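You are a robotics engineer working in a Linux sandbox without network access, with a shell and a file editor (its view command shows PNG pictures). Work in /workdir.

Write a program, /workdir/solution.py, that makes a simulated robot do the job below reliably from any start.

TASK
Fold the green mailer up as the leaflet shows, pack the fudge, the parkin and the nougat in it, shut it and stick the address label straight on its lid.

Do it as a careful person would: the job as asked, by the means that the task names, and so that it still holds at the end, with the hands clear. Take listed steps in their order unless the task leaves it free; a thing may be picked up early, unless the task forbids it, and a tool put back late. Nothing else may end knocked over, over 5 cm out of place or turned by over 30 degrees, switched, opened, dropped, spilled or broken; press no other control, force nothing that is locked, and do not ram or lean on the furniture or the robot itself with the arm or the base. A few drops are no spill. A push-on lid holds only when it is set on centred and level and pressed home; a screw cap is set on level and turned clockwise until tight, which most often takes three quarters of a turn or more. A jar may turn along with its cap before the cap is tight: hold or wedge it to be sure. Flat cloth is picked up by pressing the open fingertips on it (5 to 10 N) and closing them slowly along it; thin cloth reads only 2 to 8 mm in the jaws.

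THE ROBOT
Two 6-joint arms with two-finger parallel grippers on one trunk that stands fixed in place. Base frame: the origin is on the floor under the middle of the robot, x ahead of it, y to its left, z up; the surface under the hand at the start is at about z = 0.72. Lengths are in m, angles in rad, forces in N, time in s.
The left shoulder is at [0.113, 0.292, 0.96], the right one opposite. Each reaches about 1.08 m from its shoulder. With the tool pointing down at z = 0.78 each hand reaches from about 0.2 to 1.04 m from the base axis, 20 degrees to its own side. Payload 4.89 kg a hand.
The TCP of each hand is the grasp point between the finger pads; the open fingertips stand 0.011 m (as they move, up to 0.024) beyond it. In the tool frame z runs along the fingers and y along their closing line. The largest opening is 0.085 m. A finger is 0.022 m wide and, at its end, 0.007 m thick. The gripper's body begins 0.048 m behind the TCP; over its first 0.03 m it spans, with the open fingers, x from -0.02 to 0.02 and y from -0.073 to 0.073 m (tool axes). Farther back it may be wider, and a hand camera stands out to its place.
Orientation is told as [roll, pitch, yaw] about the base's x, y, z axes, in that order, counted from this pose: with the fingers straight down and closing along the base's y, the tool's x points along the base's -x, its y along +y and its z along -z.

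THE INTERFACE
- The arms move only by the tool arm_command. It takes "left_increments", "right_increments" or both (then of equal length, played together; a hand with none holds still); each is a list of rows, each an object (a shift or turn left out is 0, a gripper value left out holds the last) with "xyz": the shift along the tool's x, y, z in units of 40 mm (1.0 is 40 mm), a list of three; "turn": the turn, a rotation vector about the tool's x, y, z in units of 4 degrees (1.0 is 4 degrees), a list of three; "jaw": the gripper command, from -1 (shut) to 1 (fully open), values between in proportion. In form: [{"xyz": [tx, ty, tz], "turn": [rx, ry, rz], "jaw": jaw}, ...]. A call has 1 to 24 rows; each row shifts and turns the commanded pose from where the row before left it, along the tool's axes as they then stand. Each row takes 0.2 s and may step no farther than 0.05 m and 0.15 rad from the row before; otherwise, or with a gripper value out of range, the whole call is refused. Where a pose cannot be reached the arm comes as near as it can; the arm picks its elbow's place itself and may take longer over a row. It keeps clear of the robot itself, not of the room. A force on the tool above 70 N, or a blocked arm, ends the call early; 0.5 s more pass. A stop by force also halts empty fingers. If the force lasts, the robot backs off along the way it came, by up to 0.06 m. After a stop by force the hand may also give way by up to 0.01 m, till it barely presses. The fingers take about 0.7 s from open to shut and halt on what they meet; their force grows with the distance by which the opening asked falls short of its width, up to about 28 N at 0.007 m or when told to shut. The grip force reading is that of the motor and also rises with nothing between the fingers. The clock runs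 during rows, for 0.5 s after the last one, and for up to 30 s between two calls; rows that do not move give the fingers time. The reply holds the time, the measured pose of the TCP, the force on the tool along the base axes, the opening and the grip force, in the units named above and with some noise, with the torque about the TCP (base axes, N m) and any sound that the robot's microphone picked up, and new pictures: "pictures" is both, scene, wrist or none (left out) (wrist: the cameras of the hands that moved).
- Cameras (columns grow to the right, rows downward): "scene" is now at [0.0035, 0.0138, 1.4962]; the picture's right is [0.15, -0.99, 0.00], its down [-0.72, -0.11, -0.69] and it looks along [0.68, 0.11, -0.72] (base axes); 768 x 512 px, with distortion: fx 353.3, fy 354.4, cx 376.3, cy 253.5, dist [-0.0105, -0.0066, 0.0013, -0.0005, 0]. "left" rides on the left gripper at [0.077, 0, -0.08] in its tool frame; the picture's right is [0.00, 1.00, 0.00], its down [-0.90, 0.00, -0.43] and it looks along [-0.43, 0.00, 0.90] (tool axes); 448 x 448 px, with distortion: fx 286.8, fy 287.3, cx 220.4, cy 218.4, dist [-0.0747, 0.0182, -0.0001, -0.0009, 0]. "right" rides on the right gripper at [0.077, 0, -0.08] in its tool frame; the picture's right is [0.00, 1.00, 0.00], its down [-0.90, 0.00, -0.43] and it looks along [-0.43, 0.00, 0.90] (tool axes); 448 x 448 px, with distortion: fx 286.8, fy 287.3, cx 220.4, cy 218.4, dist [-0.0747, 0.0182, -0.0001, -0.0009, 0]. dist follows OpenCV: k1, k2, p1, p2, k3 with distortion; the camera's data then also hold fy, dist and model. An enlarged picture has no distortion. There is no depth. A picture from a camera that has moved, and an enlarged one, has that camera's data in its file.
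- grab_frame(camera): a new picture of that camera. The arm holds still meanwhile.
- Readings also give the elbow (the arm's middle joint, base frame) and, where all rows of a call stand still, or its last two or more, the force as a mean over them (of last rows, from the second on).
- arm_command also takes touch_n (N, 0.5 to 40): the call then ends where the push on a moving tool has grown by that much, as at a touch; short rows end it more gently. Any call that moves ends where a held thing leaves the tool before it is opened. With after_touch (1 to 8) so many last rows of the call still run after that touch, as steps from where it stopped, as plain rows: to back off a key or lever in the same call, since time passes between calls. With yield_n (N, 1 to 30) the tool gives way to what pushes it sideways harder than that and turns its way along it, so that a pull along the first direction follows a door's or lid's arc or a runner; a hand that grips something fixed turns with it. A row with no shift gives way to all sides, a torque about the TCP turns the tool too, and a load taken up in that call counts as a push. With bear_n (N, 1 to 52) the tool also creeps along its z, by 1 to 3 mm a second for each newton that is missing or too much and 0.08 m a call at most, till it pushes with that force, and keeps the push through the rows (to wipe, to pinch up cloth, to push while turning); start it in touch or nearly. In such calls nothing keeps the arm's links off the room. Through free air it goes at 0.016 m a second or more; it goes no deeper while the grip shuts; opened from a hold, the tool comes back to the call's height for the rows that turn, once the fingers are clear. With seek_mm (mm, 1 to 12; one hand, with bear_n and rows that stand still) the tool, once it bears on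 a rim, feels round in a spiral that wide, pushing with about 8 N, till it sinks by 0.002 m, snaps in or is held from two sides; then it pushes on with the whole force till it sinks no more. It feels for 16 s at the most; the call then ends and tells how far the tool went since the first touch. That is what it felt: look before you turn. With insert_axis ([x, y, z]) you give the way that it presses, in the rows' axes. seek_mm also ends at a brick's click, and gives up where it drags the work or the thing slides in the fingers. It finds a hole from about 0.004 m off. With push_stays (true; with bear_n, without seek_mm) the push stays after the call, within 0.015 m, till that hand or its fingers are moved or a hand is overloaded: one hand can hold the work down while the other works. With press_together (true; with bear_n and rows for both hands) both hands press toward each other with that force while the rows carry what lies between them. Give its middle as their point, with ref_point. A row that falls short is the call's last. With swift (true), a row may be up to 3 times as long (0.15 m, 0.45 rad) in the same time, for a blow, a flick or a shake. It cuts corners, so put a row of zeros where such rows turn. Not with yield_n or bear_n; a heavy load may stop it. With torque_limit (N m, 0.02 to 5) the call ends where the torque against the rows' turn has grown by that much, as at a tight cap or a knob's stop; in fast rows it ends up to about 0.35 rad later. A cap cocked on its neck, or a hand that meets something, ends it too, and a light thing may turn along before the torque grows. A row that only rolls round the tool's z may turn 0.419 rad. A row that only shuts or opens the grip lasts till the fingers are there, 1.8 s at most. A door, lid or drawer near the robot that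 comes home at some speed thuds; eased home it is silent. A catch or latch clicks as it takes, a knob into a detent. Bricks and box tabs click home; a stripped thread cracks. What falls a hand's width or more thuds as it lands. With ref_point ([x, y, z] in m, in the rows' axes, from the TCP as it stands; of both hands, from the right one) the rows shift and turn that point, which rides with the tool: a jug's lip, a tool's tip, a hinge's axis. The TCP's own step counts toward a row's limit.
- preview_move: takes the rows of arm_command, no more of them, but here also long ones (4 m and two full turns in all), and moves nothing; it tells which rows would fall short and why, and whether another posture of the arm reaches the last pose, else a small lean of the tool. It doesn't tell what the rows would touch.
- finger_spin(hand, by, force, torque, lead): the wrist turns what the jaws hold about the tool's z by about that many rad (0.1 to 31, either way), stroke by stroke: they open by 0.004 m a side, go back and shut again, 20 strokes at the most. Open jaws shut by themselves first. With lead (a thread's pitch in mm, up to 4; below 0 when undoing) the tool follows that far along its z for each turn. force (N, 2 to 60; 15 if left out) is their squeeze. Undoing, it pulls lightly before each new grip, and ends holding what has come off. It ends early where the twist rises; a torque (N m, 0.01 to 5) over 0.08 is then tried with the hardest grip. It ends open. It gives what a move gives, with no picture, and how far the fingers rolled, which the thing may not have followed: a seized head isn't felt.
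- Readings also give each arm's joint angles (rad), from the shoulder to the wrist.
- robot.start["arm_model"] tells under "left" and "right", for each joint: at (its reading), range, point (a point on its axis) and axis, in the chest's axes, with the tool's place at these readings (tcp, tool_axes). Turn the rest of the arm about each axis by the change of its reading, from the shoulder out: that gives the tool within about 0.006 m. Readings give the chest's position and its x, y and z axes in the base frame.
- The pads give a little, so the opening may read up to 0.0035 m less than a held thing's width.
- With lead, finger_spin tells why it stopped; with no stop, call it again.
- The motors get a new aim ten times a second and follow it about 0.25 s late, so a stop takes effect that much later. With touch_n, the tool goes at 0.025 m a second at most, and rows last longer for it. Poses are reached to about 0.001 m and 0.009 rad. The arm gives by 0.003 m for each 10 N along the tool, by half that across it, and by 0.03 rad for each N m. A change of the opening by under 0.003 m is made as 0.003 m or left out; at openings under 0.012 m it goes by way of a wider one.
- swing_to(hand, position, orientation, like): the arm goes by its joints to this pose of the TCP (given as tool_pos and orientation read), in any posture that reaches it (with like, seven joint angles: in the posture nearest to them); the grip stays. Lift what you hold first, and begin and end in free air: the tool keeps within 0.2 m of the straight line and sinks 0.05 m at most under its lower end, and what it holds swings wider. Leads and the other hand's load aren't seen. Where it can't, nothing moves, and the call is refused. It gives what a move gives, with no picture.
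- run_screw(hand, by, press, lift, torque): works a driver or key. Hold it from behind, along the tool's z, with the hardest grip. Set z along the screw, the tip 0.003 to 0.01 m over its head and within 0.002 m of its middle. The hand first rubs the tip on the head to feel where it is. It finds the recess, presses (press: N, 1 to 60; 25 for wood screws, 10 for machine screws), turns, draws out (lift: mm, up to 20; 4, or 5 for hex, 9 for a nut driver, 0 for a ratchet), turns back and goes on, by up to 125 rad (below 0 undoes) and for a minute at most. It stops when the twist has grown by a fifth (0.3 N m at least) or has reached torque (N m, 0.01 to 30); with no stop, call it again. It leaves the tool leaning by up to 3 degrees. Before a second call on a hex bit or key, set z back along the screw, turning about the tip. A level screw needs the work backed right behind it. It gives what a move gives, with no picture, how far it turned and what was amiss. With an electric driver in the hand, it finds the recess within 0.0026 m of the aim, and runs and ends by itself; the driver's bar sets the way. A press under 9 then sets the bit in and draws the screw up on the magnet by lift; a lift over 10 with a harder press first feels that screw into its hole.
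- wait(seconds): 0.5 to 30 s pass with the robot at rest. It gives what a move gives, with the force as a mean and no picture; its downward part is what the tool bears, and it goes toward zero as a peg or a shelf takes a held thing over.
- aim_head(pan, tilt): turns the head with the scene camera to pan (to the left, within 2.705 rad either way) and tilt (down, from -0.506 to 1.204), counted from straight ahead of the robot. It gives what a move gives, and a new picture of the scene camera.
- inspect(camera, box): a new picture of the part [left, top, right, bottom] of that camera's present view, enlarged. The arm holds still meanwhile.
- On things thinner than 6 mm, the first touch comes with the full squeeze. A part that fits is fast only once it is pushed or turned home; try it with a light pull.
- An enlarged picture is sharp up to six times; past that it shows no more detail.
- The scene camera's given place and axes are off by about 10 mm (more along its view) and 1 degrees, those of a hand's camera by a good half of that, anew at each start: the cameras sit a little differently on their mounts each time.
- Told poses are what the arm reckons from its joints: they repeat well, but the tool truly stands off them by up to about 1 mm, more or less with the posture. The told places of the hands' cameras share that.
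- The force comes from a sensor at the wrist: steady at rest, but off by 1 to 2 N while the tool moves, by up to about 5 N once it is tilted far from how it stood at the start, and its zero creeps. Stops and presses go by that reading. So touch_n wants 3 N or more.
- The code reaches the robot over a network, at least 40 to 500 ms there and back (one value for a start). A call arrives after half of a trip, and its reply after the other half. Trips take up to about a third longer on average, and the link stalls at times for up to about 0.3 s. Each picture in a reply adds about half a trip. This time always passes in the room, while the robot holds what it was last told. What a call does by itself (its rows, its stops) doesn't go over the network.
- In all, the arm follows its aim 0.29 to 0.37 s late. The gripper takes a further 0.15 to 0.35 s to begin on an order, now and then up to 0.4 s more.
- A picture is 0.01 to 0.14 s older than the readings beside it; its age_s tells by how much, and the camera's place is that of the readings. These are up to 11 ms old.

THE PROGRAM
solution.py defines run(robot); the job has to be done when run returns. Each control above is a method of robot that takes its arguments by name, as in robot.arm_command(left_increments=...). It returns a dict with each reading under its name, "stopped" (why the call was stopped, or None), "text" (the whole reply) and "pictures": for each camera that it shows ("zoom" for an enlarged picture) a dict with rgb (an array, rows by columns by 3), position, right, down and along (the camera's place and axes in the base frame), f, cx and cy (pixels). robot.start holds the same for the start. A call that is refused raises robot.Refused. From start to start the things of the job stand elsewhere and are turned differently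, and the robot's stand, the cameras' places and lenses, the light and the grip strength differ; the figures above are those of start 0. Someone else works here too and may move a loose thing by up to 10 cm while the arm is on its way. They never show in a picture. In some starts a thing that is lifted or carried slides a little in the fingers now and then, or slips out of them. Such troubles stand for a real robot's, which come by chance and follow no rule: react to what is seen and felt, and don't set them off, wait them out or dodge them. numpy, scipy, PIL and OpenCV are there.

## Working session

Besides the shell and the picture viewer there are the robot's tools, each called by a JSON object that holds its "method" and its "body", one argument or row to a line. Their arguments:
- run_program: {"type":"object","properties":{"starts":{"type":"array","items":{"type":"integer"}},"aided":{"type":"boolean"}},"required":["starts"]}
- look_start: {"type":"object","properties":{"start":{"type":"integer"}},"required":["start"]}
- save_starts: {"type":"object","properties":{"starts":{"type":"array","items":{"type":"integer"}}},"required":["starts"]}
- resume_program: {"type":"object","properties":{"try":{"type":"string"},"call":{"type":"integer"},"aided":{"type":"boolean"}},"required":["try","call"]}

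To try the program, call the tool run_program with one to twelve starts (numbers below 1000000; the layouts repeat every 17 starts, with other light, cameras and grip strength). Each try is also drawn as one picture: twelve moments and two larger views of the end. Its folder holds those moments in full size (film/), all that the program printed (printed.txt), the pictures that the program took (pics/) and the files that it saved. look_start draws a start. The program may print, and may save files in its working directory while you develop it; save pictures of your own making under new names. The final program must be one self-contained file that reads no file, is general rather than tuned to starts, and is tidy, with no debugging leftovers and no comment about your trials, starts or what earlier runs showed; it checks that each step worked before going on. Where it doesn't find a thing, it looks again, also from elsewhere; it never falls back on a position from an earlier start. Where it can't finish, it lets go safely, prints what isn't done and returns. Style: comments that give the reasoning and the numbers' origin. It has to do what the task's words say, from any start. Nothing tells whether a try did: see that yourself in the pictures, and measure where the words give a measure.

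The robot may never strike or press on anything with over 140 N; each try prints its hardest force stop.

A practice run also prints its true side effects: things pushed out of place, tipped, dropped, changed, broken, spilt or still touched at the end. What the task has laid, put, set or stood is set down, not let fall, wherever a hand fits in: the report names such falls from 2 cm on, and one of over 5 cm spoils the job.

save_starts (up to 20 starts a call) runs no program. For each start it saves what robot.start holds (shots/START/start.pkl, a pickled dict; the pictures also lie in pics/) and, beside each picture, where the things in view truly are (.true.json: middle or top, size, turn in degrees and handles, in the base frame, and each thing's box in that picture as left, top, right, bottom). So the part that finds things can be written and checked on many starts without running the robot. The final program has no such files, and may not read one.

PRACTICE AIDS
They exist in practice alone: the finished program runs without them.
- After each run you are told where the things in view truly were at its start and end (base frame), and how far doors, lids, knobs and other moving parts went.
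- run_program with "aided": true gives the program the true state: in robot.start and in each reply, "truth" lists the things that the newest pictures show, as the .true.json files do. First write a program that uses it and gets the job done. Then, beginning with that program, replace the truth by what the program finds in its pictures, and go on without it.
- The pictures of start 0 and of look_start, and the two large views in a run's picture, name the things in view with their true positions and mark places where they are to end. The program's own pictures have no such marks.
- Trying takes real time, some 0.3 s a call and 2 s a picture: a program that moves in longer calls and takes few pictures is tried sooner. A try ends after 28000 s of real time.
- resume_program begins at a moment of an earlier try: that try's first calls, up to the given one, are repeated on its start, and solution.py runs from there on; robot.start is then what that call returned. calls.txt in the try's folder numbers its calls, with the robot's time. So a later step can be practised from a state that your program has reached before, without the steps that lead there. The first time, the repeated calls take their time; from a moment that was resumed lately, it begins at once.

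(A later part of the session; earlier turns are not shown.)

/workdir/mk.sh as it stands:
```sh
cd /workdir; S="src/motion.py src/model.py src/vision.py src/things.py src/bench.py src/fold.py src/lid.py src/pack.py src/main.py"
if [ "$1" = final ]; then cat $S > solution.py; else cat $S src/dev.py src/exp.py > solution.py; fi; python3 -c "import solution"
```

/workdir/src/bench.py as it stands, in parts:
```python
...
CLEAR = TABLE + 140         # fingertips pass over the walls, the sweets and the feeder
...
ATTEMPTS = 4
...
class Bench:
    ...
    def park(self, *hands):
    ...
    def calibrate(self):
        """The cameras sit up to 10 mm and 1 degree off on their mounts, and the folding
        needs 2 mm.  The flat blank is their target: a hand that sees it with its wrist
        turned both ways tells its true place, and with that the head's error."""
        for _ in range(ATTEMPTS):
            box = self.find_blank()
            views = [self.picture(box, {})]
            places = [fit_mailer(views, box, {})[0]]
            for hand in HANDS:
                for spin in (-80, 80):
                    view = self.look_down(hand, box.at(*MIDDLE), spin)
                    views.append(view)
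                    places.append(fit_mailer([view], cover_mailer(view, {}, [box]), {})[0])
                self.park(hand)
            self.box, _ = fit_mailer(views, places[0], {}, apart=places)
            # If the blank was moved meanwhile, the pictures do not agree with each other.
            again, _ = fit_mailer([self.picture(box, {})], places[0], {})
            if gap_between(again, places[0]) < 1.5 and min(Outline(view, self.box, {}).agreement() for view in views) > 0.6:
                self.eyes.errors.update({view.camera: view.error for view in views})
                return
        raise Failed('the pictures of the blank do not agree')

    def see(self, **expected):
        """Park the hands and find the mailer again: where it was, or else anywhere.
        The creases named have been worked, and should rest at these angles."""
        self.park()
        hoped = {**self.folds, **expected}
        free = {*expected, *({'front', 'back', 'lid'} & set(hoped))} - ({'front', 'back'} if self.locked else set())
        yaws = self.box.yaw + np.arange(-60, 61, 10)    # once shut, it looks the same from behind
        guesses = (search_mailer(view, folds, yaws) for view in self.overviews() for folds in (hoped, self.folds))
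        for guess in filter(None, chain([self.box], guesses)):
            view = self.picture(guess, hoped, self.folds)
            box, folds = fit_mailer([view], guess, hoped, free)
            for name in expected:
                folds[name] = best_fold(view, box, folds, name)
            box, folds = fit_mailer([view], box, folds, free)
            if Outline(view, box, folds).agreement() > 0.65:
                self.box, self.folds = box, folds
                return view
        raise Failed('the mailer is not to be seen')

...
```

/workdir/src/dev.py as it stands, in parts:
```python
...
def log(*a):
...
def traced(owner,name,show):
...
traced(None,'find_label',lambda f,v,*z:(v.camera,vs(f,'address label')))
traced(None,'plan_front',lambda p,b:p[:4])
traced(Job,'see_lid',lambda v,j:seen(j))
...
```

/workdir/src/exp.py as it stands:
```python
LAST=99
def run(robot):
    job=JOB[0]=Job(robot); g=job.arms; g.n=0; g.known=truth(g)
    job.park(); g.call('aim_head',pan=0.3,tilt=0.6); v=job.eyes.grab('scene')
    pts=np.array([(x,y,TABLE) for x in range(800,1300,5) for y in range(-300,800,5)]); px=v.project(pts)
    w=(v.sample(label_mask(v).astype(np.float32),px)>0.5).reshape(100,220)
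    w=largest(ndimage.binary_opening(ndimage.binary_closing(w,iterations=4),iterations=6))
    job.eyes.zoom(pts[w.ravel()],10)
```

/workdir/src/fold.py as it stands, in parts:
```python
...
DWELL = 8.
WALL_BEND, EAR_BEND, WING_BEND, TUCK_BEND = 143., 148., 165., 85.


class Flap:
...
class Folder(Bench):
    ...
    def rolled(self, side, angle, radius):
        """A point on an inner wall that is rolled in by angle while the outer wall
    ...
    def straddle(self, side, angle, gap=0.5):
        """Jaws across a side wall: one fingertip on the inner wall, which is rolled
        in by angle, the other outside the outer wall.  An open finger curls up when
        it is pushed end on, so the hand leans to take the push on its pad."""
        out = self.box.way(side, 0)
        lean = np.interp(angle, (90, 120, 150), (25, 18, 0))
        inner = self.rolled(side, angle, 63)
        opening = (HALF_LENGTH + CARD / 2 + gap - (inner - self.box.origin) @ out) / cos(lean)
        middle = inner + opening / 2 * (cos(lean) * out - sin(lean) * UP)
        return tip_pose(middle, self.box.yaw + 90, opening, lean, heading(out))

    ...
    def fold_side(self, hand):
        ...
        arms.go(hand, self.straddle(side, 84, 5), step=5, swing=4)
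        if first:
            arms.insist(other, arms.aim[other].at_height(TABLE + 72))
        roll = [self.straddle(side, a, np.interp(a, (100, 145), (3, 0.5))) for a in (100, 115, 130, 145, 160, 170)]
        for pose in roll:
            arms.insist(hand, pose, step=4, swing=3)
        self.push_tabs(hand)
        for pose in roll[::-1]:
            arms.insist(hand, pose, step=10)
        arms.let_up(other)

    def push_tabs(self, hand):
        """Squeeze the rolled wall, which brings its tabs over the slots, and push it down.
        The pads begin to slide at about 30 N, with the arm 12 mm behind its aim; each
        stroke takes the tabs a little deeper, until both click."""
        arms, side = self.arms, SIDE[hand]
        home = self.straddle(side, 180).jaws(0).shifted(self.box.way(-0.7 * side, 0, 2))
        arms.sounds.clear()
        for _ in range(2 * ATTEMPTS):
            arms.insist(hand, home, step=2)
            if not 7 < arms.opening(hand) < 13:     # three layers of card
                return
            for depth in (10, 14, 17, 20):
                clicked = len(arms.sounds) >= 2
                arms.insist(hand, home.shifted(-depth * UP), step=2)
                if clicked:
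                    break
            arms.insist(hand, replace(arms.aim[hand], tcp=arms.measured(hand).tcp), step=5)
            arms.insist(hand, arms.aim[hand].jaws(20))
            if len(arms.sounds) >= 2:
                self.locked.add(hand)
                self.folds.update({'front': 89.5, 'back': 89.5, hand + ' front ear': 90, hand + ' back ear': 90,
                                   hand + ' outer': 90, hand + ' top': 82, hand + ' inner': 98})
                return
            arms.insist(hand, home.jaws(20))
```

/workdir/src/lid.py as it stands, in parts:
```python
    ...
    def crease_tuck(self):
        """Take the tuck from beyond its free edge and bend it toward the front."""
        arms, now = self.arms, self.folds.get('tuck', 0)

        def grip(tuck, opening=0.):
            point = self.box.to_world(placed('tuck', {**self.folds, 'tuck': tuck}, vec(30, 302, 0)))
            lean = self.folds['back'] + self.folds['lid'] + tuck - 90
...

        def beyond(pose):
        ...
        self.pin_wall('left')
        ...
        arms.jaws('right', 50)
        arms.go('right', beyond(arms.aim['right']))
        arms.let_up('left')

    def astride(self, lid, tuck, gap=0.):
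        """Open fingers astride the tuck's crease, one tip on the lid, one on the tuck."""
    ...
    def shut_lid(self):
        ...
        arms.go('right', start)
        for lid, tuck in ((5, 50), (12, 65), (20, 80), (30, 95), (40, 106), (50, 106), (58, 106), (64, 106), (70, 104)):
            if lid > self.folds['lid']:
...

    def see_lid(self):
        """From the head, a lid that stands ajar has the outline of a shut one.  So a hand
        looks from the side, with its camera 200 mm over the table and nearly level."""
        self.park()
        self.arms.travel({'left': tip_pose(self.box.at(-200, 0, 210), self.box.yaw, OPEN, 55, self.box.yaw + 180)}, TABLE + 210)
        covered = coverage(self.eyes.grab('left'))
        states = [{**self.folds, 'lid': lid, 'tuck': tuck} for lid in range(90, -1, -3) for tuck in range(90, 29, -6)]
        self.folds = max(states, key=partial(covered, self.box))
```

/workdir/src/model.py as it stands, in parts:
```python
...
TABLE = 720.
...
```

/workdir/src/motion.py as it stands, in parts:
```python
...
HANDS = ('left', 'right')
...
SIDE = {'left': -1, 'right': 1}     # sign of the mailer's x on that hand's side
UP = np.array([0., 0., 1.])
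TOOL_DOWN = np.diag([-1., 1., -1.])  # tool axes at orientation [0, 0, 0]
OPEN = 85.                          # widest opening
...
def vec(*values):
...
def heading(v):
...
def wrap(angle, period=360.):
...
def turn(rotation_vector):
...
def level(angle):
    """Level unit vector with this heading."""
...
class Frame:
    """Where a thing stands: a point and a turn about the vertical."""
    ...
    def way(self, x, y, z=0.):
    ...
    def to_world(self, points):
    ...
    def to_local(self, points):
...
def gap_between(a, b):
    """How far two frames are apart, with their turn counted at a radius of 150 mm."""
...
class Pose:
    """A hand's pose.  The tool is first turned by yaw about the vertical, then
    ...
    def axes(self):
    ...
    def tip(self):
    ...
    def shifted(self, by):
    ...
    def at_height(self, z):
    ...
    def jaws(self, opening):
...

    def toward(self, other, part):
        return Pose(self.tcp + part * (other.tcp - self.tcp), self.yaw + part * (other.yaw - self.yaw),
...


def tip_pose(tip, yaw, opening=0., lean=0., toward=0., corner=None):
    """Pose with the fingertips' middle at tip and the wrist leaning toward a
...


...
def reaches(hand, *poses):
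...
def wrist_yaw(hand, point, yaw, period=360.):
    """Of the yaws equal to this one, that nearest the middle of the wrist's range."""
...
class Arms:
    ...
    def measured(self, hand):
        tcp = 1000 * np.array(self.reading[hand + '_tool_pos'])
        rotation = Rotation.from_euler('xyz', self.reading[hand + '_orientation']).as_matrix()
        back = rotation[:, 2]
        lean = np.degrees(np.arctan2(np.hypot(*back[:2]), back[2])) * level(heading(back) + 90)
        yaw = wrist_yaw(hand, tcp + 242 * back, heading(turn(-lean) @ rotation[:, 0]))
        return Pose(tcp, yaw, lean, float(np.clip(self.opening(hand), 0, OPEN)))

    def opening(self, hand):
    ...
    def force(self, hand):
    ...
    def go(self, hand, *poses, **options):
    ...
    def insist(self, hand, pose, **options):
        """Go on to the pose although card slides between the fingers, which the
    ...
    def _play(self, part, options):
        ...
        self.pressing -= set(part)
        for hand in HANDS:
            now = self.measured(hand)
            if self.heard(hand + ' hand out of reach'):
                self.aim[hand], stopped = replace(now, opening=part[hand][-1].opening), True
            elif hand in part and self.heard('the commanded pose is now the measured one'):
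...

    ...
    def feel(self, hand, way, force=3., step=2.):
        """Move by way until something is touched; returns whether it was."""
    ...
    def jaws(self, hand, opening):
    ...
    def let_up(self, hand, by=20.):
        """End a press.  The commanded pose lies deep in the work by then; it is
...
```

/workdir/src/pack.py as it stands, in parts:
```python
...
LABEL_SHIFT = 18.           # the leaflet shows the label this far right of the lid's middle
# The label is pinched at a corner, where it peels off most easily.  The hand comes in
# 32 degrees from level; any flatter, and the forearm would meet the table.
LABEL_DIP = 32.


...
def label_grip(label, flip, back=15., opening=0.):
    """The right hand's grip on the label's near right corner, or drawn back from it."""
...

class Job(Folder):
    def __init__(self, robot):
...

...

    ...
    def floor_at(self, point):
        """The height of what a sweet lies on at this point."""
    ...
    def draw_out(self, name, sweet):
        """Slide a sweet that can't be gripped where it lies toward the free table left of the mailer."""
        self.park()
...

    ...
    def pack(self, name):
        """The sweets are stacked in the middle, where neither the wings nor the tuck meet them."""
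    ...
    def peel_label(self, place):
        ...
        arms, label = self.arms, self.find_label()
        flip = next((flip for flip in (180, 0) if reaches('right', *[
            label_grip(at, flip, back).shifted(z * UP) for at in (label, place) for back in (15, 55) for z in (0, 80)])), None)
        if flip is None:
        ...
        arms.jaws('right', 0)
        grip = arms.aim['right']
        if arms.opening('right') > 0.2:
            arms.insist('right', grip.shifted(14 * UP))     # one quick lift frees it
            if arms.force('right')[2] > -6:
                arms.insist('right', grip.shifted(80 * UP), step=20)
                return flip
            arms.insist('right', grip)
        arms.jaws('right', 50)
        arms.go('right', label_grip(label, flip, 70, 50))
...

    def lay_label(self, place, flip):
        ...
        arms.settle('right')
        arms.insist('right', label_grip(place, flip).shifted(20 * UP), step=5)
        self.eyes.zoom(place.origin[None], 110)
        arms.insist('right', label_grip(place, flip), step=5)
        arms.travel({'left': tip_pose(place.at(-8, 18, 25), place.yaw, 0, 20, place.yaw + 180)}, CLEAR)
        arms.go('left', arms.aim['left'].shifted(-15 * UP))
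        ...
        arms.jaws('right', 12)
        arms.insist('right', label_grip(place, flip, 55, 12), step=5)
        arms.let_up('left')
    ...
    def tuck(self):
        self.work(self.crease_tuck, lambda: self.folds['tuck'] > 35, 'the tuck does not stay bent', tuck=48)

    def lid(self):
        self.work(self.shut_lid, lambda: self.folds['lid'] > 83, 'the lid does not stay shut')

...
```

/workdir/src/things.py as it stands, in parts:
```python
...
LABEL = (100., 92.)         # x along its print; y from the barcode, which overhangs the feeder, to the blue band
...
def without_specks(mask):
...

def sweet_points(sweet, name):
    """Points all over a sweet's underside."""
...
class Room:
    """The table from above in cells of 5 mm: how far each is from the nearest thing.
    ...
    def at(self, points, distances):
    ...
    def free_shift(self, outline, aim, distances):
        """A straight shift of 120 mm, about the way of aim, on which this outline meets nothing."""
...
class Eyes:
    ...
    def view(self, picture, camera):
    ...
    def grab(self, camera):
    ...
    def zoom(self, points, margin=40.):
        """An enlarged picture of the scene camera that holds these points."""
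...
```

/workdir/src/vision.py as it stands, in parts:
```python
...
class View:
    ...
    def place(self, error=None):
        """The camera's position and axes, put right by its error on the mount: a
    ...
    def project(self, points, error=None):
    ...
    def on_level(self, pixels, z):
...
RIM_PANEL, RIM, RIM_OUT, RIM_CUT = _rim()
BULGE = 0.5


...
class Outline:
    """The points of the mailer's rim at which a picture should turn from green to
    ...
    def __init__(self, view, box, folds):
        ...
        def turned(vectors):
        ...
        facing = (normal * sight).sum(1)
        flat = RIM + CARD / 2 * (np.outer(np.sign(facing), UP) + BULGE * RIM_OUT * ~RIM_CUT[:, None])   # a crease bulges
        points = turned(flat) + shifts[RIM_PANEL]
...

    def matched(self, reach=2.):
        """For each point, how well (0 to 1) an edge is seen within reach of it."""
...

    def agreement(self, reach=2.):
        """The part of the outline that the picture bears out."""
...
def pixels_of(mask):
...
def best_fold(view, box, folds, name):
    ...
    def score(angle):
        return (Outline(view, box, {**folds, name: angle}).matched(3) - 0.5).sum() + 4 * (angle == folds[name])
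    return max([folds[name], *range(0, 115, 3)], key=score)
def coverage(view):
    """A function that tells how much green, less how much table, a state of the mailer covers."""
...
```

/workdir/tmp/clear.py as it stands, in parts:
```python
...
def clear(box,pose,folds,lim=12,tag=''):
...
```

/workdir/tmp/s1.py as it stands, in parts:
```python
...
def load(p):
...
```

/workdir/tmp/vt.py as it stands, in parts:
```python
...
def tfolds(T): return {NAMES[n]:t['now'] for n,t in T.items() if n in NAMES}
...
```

View /workdir/tmp/a.png

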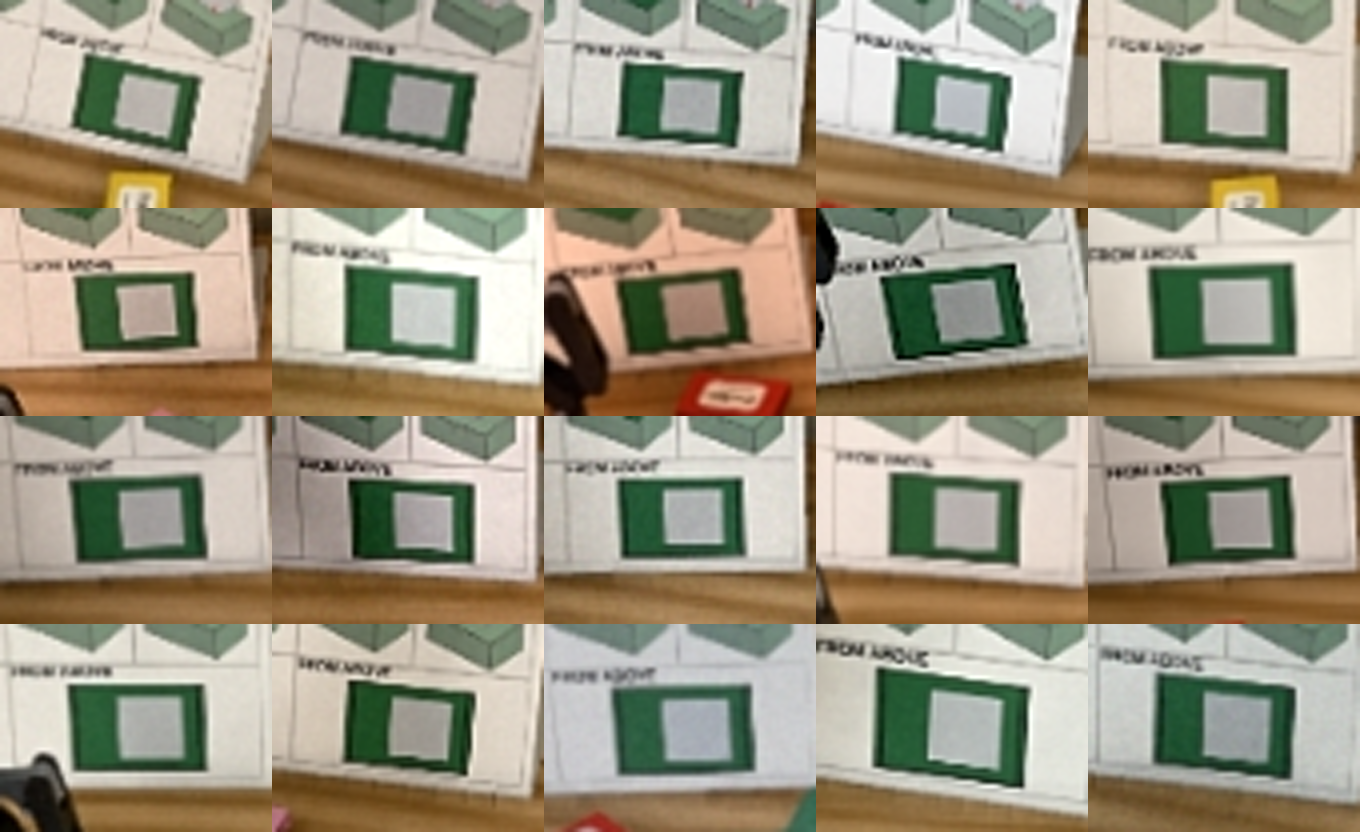

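```bash
cd /workdir; for s in 17 19 20 21 22 23 27 28 29 30 31 33; do echo "== $s: slid $(grep 'slid:' runs/052_start$s/log.txt | awk '{printf "%.0f ", $4}') | $(grep '!! Missed' runs/052_start$s/log.txt | cut -c12- | sort | uniq -c | tr -s ' ' | tr '\n' ';') lid $(grep '\] see:' runs/052_start$s/log.txt | grep -o "'l': -\?[0-9]*" | cut -c6- | tr '\n' ' ')"; done; grep -h 'see_lid:' runs/052_start*/log.txt | grep -o "'l': -\?[0-9]*\|'t': [0-9]*\| l=[0-9]* tf=[0-9]*" | tr '\n' ' '
```

```text
== 17: slid 2 0 -2  |  1 the grip did not take; lid 3 1 1 -3 -1 -1 -2 -2 
== 19: slid  |  lid 3 1 1 
== 20: slid 1 3 -0  |  lid 4 2 2 -2 -1 -2 -2 -2 94 94 
== 21: slid 0 1 1  |  2 it had to be drawn out; lid 4 2 2 -3 -1 -2 -2 
== 22: slid  |  1 it slipped from the fingers; 1 the grip did not take; lid 3 1 1 
== 23: slid 2 1 1  |  1 it did not come off; lid 3 1 1 -3 -1 -2 -2 -2 94 94 94 
== 27: slid 5 -0 -2  |  2 it had to be drawn out; 1 the mailer has been moved; lid 4 14 12 13 4 5 7 7 8 9 59 
== 28: slid  |  lid 4 1 2 -3 
== 29: slid 4 0 0  |  4 it did not come off; lid 4 2 3 -2 0 -2 -2 -1 94 94 94 94 94 
== 30: slid 1 2 0  |  4 it did not come off; 1 the grip did not take; lid 4 2 3 -3 0 -2 -2 3 71 94 94 94 94 94 
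== 31: slid  |  lid 3 1 1 -4 
== 33: slid 0 3 2  |  lid 3 2 2 -3 0 -2 -2 0 107 112 
'l': 90 't': 90  l=90 tf=90 'l': 90 't': 90  l=90 tf=89 'l': 57 't': 42  l=56 tf=47 'l': 57 't': 48  l=56 tf=47 'l': 90 't': 90  l=90 tf=90 'l': 66 't': 84  l=71 tf=101 'l': 90 't': 90  l=91 tf=89 'l': 90 't': 78  l=91 tf=89 
```

```bash
cd /workdir; sed -n '1,/^def find_label/p' src/things.py | grep -v '^$' | head -n 62; cd tmp; cat > s6.py <<'E'
from s1 import *
for s in (20,23,33):
    ps=sorted(glob.glob(f'/workdir/runs/052_start{s}/snaps/*'))
    d,v=load([q for q in ps if 'lay_label' in q][0]); box=Frame(*d['box']); place=Frame(box.at(18,0,75),box.yaw)
    T=pickle.load(open(ps[-1],'rb'))['truth']; t=T['address label']; t0=d['truth']['address label']
    m=(v.blue-v.red>1.9)&(v.blue>0.9); m=ndimage.binary_opening(m)
    P=place.to_local(v.on_level(pixels_of(m),place.origin[2]+4)); near=np.linalg.norm(P-(0,36,0),axis=1)<70
    (x,y),(w,h),a=cv2.minAreaRect(np.float32(P[near,:2])); px=v.project(place.to_world(vec(-41,31,4)))
    print(s,np.round([x,y,w,h,wrap(a,90)],1),near.mean(),'final',place.to_local(vec(*t['centre'])*1000).round(),round(t['yaw']-place.yaw,1),'hover',t0['tilt'],t0['foot_top_z'],np.percentile(v.blue[m],[10,50,90]).round(2),np.percentile(v.red[m],[10,50,90]).round(2))
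E
python3 s6.py
```

```text
# ---------------------------------------------------------------------------
# The sweets, the label and the free table
# ---------------------------------------------------------------------------
SWEETS = {'fudge': (95., 52.), 'parkin': (88., 55.), 'nougat': (85., 48.)}     # length and width
SWEET_HEIGHT = 16.
LABEL = (100., 92.)         # x along its print; y from the barcode, which overhangs the feeder, to the blue band
FEEDER_TOP = TABLE + 75
def block(length, width, *heights):
    return np.array([(x * length / 2, y * width / 2, z) for z in heights for x, y in ((1, 1), (-1, 1), (-1, -1), (1, -1))])
def fit_blocks(view, mask, corners, z):
    """Fit a block that stands at height z to each patch of the mask that has about its
    size.  Its picture is convex, so it is compared by how far it extends in each of 24
    directions.  Yields the mean misfit in mm and the frame."""
    ways = np.array([level(angle)[:2] for angle in range(0, 360, 15)]).T
    count, labels, stats, centres = cv2.connectedComponentsWithStats(mask.astype(np.uint8))
    for number in 1 + np.nonzero(stats[1:, cv2.CC_STAT_AREA] > 40)[0]:
        middle = view.on_level(centres[number][None], z + corners[:, 2].mean())[0]
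        scale = view.focus / np.linalg.norm(middle - view.place()[0])
        if not 0.6 < np.hypot(*stats[number, 2:4]) / scale / np.ptp(corners[:, 0]) < 3:
            continue
        extent = (pixels_of(labels == number) @ ways).max(0) + 0.3
        def misfit(values):
            return ((view.project(Frame(vec(*values[:2], z), values[2]).to_world(corners)) @ ways).max(0) - extent) / scale
        best = min((optimize.least_squares(misfit, (*middle[:2], yaw), loss='soft_l1', max_nfev=20) for yaw in (0, 45, 90, 135)),
                   key=lambda fit: fit.cost)
        yield abs(best.fun).mean(), Frame(vec(*best.x[:2], z), best.x[2])
def without_specks(mask):
    square = np.ones((3, 3), np.uint8)
    return cv2.morphologyEx(cv2.morphologyEx(mask.astype(np.uint8), cv2.MORPH_CLOSE, square), cv2.MORPH_OPEN, square) > 0
def wrapper_mask(view, name):
    """Thresholds about half way from the wood to each wrapper's colour.  Glare moves
    colours toward white, so the fudge is told from the wood by its hue about white."""
    red, blue = view.red, view.blue
    mask = {'fudge': (blue < 0.03) & (red > -0.33) & (red + 0.25 < 0.27 * (0.45 - blue)) & (view.light > -0.9),
            'parkin': red > 0.42,
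            'nougat': (blue > 0.3) & (red + 0.5 * blue > 0.17) & (red < 0.35) & (view.light > -0.9)}[name]
    return without_specks(mask)
def label_mask(view):
    return (view.light > -0.15) & (view.blue > 0.22) & (view.red < -0.08) & (view.red > -0.55)
def patches(view, mask, z):
    """The places, at height z, of the mask's largest patches that are within the hands' range."""
    count, _, stats, centres = cv2.connectedComponentsWithStats(mask.astype(np.uint8))
    order = [number for number in 1 + np.argsort(-stats[1:, cv2.CC_STAT_AREA]) if 25 < stats[number, cv2.CC_STAT_AREA]]
    places = view.on_level(centres[order], z)
    sizes = np.sqrt(stats[order, cv2.CC_STAT_AREA]) * np.linalg.norm(places - view.place()[0], axis=1) / view.focus
    return places[(abs(places[:, :2] - (680, 0)) < (400, 720)).all(1) & (sizes < 110)][:4]
def find_sweet(view, name, z=TABLE):
    fits = list(fit_blocks(view, wrapper_mask(view, name), block(*SWEETS[name], 0, SWEET_HEIGHT), z))
    misfit, frame = min(fits, key=lambda fit: fit[0], default=(99, None))
    return frame if misfit < 2.5 else None
def find_label(view, z=FEEDER_TOP):
20 [-1.6 34.2 89.5 11.2  0.7] 1.0 final [-2.  1. -1.] -0.9 hover 19 [0.796, 0.832] [1.   1.04 1.06] [-1.44 -1.27 -1.06]
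23 [ 2.7 36.3 88.9 10.2  0.1] 1.0 final [ 2.  3. -1.] -0.4 hover 19 [0.796, 0.832] [1.   1.02 1.03] [-1.17 -1.06 -0.96]
33 [-2.7 35.4 89.3 11.5  0.6] 1.0 final [-3.  2. -1.] -0.5 hover 19 [0.795, 0.831] [0.99 1.01 1.03] [-1.26 -1.13 -1.02]
```

```bash
cd /workdir; python3 - <<'E'
def sub(p,a,b,n=1):
    s=open(p).read(); assert s.count(a)>=1,(p,a); open(p,'w').write(s.replace(a,b) if n==0 else s.replace(a,b,n))
# vision
sub('src/vision.py',"\nBULGE = 0.5","")
sub('src/vision.py',"BULGE * RIM_OUT * ~RIM_CUT[:, None])   # a crease bulges","RIM_OUT * ~RIM_CUT[:, None] / 2)   # creases bulge")
sub('src/vision.py',"def matched(self, reach=2.):","def matched(self, reach=3.):")
sub('src/vision.py',"def agreement(self, reach=2.):","def agreement(self, reach=3.):")
sub('src/vision.py',".matched(3) - 0.5",".matched() - 0.5")
sub('src/bench.py',"Outline(view, self.box, {}).agreement() for","Outline(view, self.box, {}).agreement(2) for")
sub('src/bench.py',"free = {*expected, *({'front', 'back', 'lid'} & set(hoped))} - ({'front', 'back'} if self.locked else set())",
    "free = set(expected) if self.locked else {'front', 'back', 'lid', *expected} & set(hoped)")
sub('src/bench.py',"Outline(view, box, folds).agreement() > 0.65","Outline(view, box, folds).agreement() > 0.62")
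# letting go
sub('src/bench.py',"""        for hand in HANDS:
            self.arms.let_up(hand)
        self.park()
""","""        \"\"\"Set down what the hands hold, end any press, and get them out of the way.\"\"\"
        arms = self.arms
        for hand in HANDS:
            if arms.opening(hand) > arms.aim[hand].opening + 1.5:
                arms.feel(hand, (TABLE + 2 - arms.aim[hand].tip[2]) * UP)
                arms.jaws(hand, min(OPEN, arms.opening(hand) + 15))
            arms.let_up(hand)
        self.park()
""")
# poses
sub('src/motion.py',"""    def toward(self, other, part):""","""    def turned(self, about, rotation_vector):
        rotation = turn(rotation_vector)
        pose = pose_of(about + rotation @ (self.tcp - about), rotation @ self.axes @ TOOL_DOWN, self.opening)
        return replace(pose, yaw=self.yaw + wrap(pose.yaw - self.yaw))

    def toward(self, other, part):""")
sub('src/motion.py',"""def tip_pose(""","""def pose_of(tcp, rotation, opening):
    \"\"\"The pose of a tool that is turned by this matrix from pointing straight down.\"\"\"
    back = rotation[:, 2]
    lean = np.degrees(np.arctan2(np.hypot(*back[:2]), back[2])) * level(heading(back) + 90)
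    return Pose(tcp, heading(turn(-lean) @ rotation[:, 0]), lean, opening)


def tip_pose(""")
sub('src/motion.py',"""        tcp = 1000 * np.array(self.reading[hand + '_tool_pos'])
        rotation = Rotation.from_euler('xyz', self.reading[hand + '_orientation']).as_matrix()
        back = rotation[:, 2]
        lean = np.degrees(np.arctan2(np.hypot(*back[:2]), back[2])) * level(heading(back) + 90)
        yaw = wrist_yaw(hand, tcp + 242 * back, heading(turn(-lean) @ rotation[:, 0]))
        return Pose(tcp, yaw, lean, float(np.clip(self.opening(hand), 0, OPEN)))
""","""        pose = pose_of(1000 * np.array(self.reading[hand + '_tool_pos']),
                       Rotation.from_euler('xyz', self.reading[hand + '_orientation']).as_matrix(),
                       float(np.clip(self.opening(hand), 0, OPEN)))
        return replace(pose, yaw=wrist_yaw(hand, pose.tcp - 242 * pose.axes[:, 2], pose.yaw))
""")
# sides
sub('src/fold.py',"""        inner = self.rolled(side, angle, 63)
""","""        inner = self.rolled(side, angle, 63)
        inner[2] = max(inner[2], TABLE + 17.5)      # from 160 degrees on, the wall rides up on its tabs
""")
sub('src/fold.py',"""            arms.insist(hand, pose, step=10)
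        arms.let_up(other)
""","""            arms.insist(hand, pose, step=10)
        arms.insist(hand, arms.aim[hand].at_height(CLEAR))      # first: a wall that springs back clings to the fingers
        arms.let_up(other)
""")
s=open('src/fold.py').read(); i=s.index('    def push_tabs')
s=s[:i]+'''    def push_tabs(self, hand):
        """Squeeze the rolled wall, which brings its tabs over the slots, and push it down.
        The pads begin to slide at about 30 N, with the arm 12 mm behind its aim; each
        stroke takes the tabs a little deeper, until both click."""
        arms, side = self.arms, SIDE[hand]
        home = self.straddle(side, 180).jaws(0).shifted(self.box.way(-0.7 * side, 0, 1))
        arms.sounds.clear()
        for _ in range(2 * ATTEMPTS):
            arms.insist(hand, home, step=2)
            if arms.opening(hand) > 13:     # the tabs stick on the floor: ease them by lifting
                arms.insist(hand, home.shifted(4 * UP), step=1)
            if arms.opening(hand) < 7:      # not three layers of card
                return
            if arms.opening(hand) < 13:
                for depth in (14, 18, 21, 24):
                    clicked = len(arms.sounds) >= 2
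                    arms.insist(hand, home.shifted(-depth * UP), step=2)
                    if clicked:
                        break
                arms.insist(hand, replace(arms.aim[hand], tcp=arms.measured(hand).tcp), step=5)
            arms.insist(hand, arms.aim[hand].jaws(arms.opening(hand) + 11))
            if len(arms.sounds) >= 2:
                self.locked.add(hand)
                self.folds.update({'front': 89.5, 'back': 89.5, hand + ' front ear': 90, hand + ' back ear': 90,
                                   hand + ' outer': 90, hand + ' top': 82, hand + ' inner': 98})
                return
            arms.insist(hand, home.jaws(arms.aim[hand].opening))
'''
open('src/fold.py','w').write(s)
# lid
sub('src/lid.py',"""        arms.go('right', beyond(arms.aim['right']))
        arms.let_up('left')
""","""        arms.go('right', beyond(arms.aim['right']))
        arms.let_up('left')
        self.see_lid()
""")
sub('src/lid.py',"""        is behind the front wall.  Then the first finger alone presses the lid home.\"\"\"""",
"""        is behind the front wall: at 112 degrees it passes it by 8 mm, and at 114 it would
        meet the wings.  Then the first finger alone presses the lid home.\"\"\"""")
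sub('src/lid.py',"((5, 50), (12, 65), (20, 80), (30, 95), (40, 106), (50, 106), (58, 106), (64, 106), (70, 104))","((5, 50), (12, 65), (20, 80), (30, 95), (40, 106), (50, 112), (58, 112), (64, 111), (70, 106))")
sub('src/lid.py',"""From the head, a lid that stands ajar has the outline of a shut one.  So a hand
        looks from the side""","""From the head, the bent tuck is seen edge on, and a lid that stands ajar has the
        outline of a shut one.  So a hand looks from the side""")
sub('src/lid.py',""", with its camera 200 mm over the table and nearly level.\"\"\"""",""", with its camera nearly level.\"\"\"""")
sub('src/lid.py',"for lid in range(90, -1, -3) for tuck in range(90, 29, -6)]","for lid in range(90, -4, -3) for tuck in range(102, -1, -6)]")
sub('src/pack.py',"'the tuck does not stay bent', tuck=48)","'the tuck does not stay bent')")
sub('src/pack.py',"lambda: self.folds['tuck'] > 35","lambda: self.folds.get('tuck', 0) > 32")
# label
sub('src/things.py',"""def sweet_points(""","""def hanging_label(view, place):
    \"\"\"Where a label that hangs with its far edge on the lid, near this place, will come
    to lie.  The hand hides part of it, but not its blue band, which is 89 mm long.\"\"\"
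    blue = view.on_level(pixels_of(without_specks((view.blue > 0.8) & (view.red < -0.7))), place.origin[2] + 4)
    blue = place.to_local(blue[np.linalg.norm(blue - place.at(0, 33), axis=1) < 75])
    middle, sides, angle = cv2.minAreaRect(np.float32(blue[:, :2]))
    if abs(max(sides) - 89) > 5 or min(sides) > 18:
        return None
    band = Frame(place.at(*middle), place.yaw + wrap(angle, 90) - 1)
    return Frame(band.at(0, -33.3), band.yaw)


def sweet_points(""")
sub('src/pack.py',"""# The label is pinched at a corner, where it peels off most easily.  The hand comes in
# 32 degrees from level; any flatter, and the forearm would meet the table.
LABEL_DIP = 32.
""","""# The hand comes to the label 32 degrees from level; any flatter, and the forearm
# would meet the table.
LABEL_DIP = 32.
""")
sub('src/pack.py',"""class Job(Folder):""","""def peeled(label, flip):
    \"\"\"That grip with the label's right third curled up.  Peeled from its side like this
    it comes off with no force, whereas a straight pull tips the feeder.\"\"\"
    return label_grip(label, flip).turned(label.at(LABEL[0] / 6, 0), label.way(0, -14))


class Job(Folder):""")
sub('src/pack.py',"""reaches('right', *[
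""","""reaches('right', peeled(label, flip), *[
""")
sub('src/pack.py',"""        grip = arms.aim['right']
        if arms.opening('right') > 0.2:
            arms.insist('right', grip.shifted(14 * UP))     # one quick lift frees it
            if arms.force('right')[2] > -6:
                arms.insist('right', grip.shifted(80 * UP), step=20)
                return flip
            arms.insist('right', grip)
""","""        grip, slack = arms.aim['right'], arms.force('right')
        if arms.opening('right') > 0.15:
            arms.insist('right', peeled(label, flip), swing=2)
            arms.insist('right', peeled(label, flip).shifted(6 * UP), step=1)
            if (slack - arms.force('right'))[2] < 6:
                arms.insist('right', grip.shifted(30 * UP), step=8, swing=4)
                arms.insist('right', grip.shifted(80 * UP), step=20)
                return flip
            arms.insist('right', grip, swing=2)
""")
sub('src/pack.py',"""        arms.insist('right', label_grip(place, flip).shifted(20 * UP), step=5)
        self.eyes.zoom(place.origin[None], 110)
        arms.insist('right', label_grip(place, flip), step=5)
""","""        aim = place
        for _ in range(ATTEMPTS):
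            arms.insist('right', label_grip(aim, flip).shifted(20 * UP), step=5, swing=2)
            label = hanging_label(self.eyes.zoom(place.origin[None], 110), place)
            if label is None or gap_between(label, place) < 6:
                break
            aim = Frame(place.to_world(label.to_local(aim.origin)), aim.yaw + wrap(place.yaw - label.yaw))
        arms.insist('right', label_grip(aim, flip), step=5)
""")
sub('src/pack.py',"label_grip(place, flip, 55, 12), step=5)","label_grip(aim, flip, 55, 12), step=5)")
sub('src/pack.py',"""        self.park()
        room = Room(self.eyes.grab('scene'), self.box, [sweet])
        by = room.free_shift(sweet_points(sweet, name), self.goal.at(-380, 100) - sweet.origin, room.to_anything)
""","""        if self.floor_at(sweet.origin) > TABLE:
            by = (self.box.origin - sweet.origin) * (1, 1, 0)
        else:
            self.park()
            room = Room(self.eyes.grab('scene'), self.box, [sweet])
            by = room.free_shift(sweet_points(sweet, name), self.goal.at(-380, 100) - sweet.origin, room.to_anything)
""")
sub('src/pack.py',"""Slide a sweet that can't be gripped where it lies toward the free table left of the mailer.""","""Slide a sweet that can't be gripped where it lies: toward the middle of the mailer
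        if it has fallen into it, and else toward the free table on its left.""")
sub('src/dev.py',"traced(None,'plan_front'","traced(None,'hanging_label',lambda f,v,p:f and (p.to_local(f.origin).round(1),round(f.yaw-p.yaw,1)))\ntraced(None,'plan_front'")
E
echo 'LAST=99' > src/exp.py; sh mk.sh final; cd tmp; cat > s7.py <<'E'
from s1 import *
for s in (20,23,33):
    ps=sorted(glob.glob(f'/workdir/runs/052_start{s}/snaps/*'))
    d,v=load([q for q in ps if 'lay_label' in q][0]); box=Frame(*d['box']); place=Frame(box.at(18,0,75),box.yaw)
    l=hanging_label(v,place); print(place.to_local(l.origin).round(1),l.yaw-place.yaw, hanging_label(v,Frame(box.at(-100,-100,75),box.yaw)))
for s in (20,27,30,33):
  for p in sorted(glob.glob(f'/workdir/runs/052_start{s}/snaps/*see_lid*')):
    d,v=load(p); t=time.time(); c=coverage(v); box=Frame(*d['box'])
    f=max(({**d['folds'],'lid':l,'tuck':k} for l in range(90,-4,-3) for k in range(102,-1,-6)),key=lambda f:c(box,f)); T=tfolds(d['truth']); print(s,f['lid'],f['tuck'],T['lid'],T['tuck'],round(time.time()-t,1))
E
python3 s7.py
```

```text
[-1.7  0.9  0. ] -0.29912978410720825 None
[2.2 3.  0. ] -0.6944108009338379 None
[-3.1  2.1  0. ] -0.3420284390449524 None
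20 90 102 90.2 89.5 0.5
27 57 48 55.6 46.7 0.5
27 57 48 55.9 46.7 0.5
30 66 102 70.9 101.4 0.5
30 90 102 90.6 89.1 0.5
33 90 78 91.1 88.6 0.5
```

```bash
cd /workdir; python3 - <<'E'
s=open('src/lid.py').read()
s=s.rstrip('\n')+"\n        if self.folds['lid'] > SHUT:\n            self.folds['tuck'] = 90     # it is hidden behind the front wall\n"
open('src/lid.py','w').write(s)
s=open('src/fold.py').read()
s=s.replace("148., 165., 85.\n","148., 165., 85.\nSHUT = 83.                  # a lid that its tuck does not hold springs back to 70 degrees or less\n")
open('src/fold.py','w').write(s)
s=open('src/pack.py').read()
s=s.replace("self.folds['lid'] > 83","self.folds['lid'] > SHUT")
open('src/pack.py','w').write(s)
E
cat > sum.sh <<'E'
# sum.sh RUN -> one summary per start
for d in runs/$1_*; do echo "== $d $(grep '=====' $d/log.txt | tail -n 1 | cut -c1-40) | $(grep '^!! Missed\|Failed:' $d/log.txt | sed 's/!! Missed: //' | sort | uniq -c | tr -s ' ' | tr '\n' ';') minagree $(grep '\] see:' $d/log.txt | grep -o 'float32([0-9.]*' | cut -c9- | sort | head -n 1) $(grep -o 'the hardest at [0-9]* N' $d/log.txt | tail -n 1) $(grep 'hanging_label' $d/log.txt | sed 's/.*label: //; s/array//; s/np.float64//' | tr -s ' ' | tr '\n' ' ')"; done
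E
sh mk.sh
```

```text
(no output)
```

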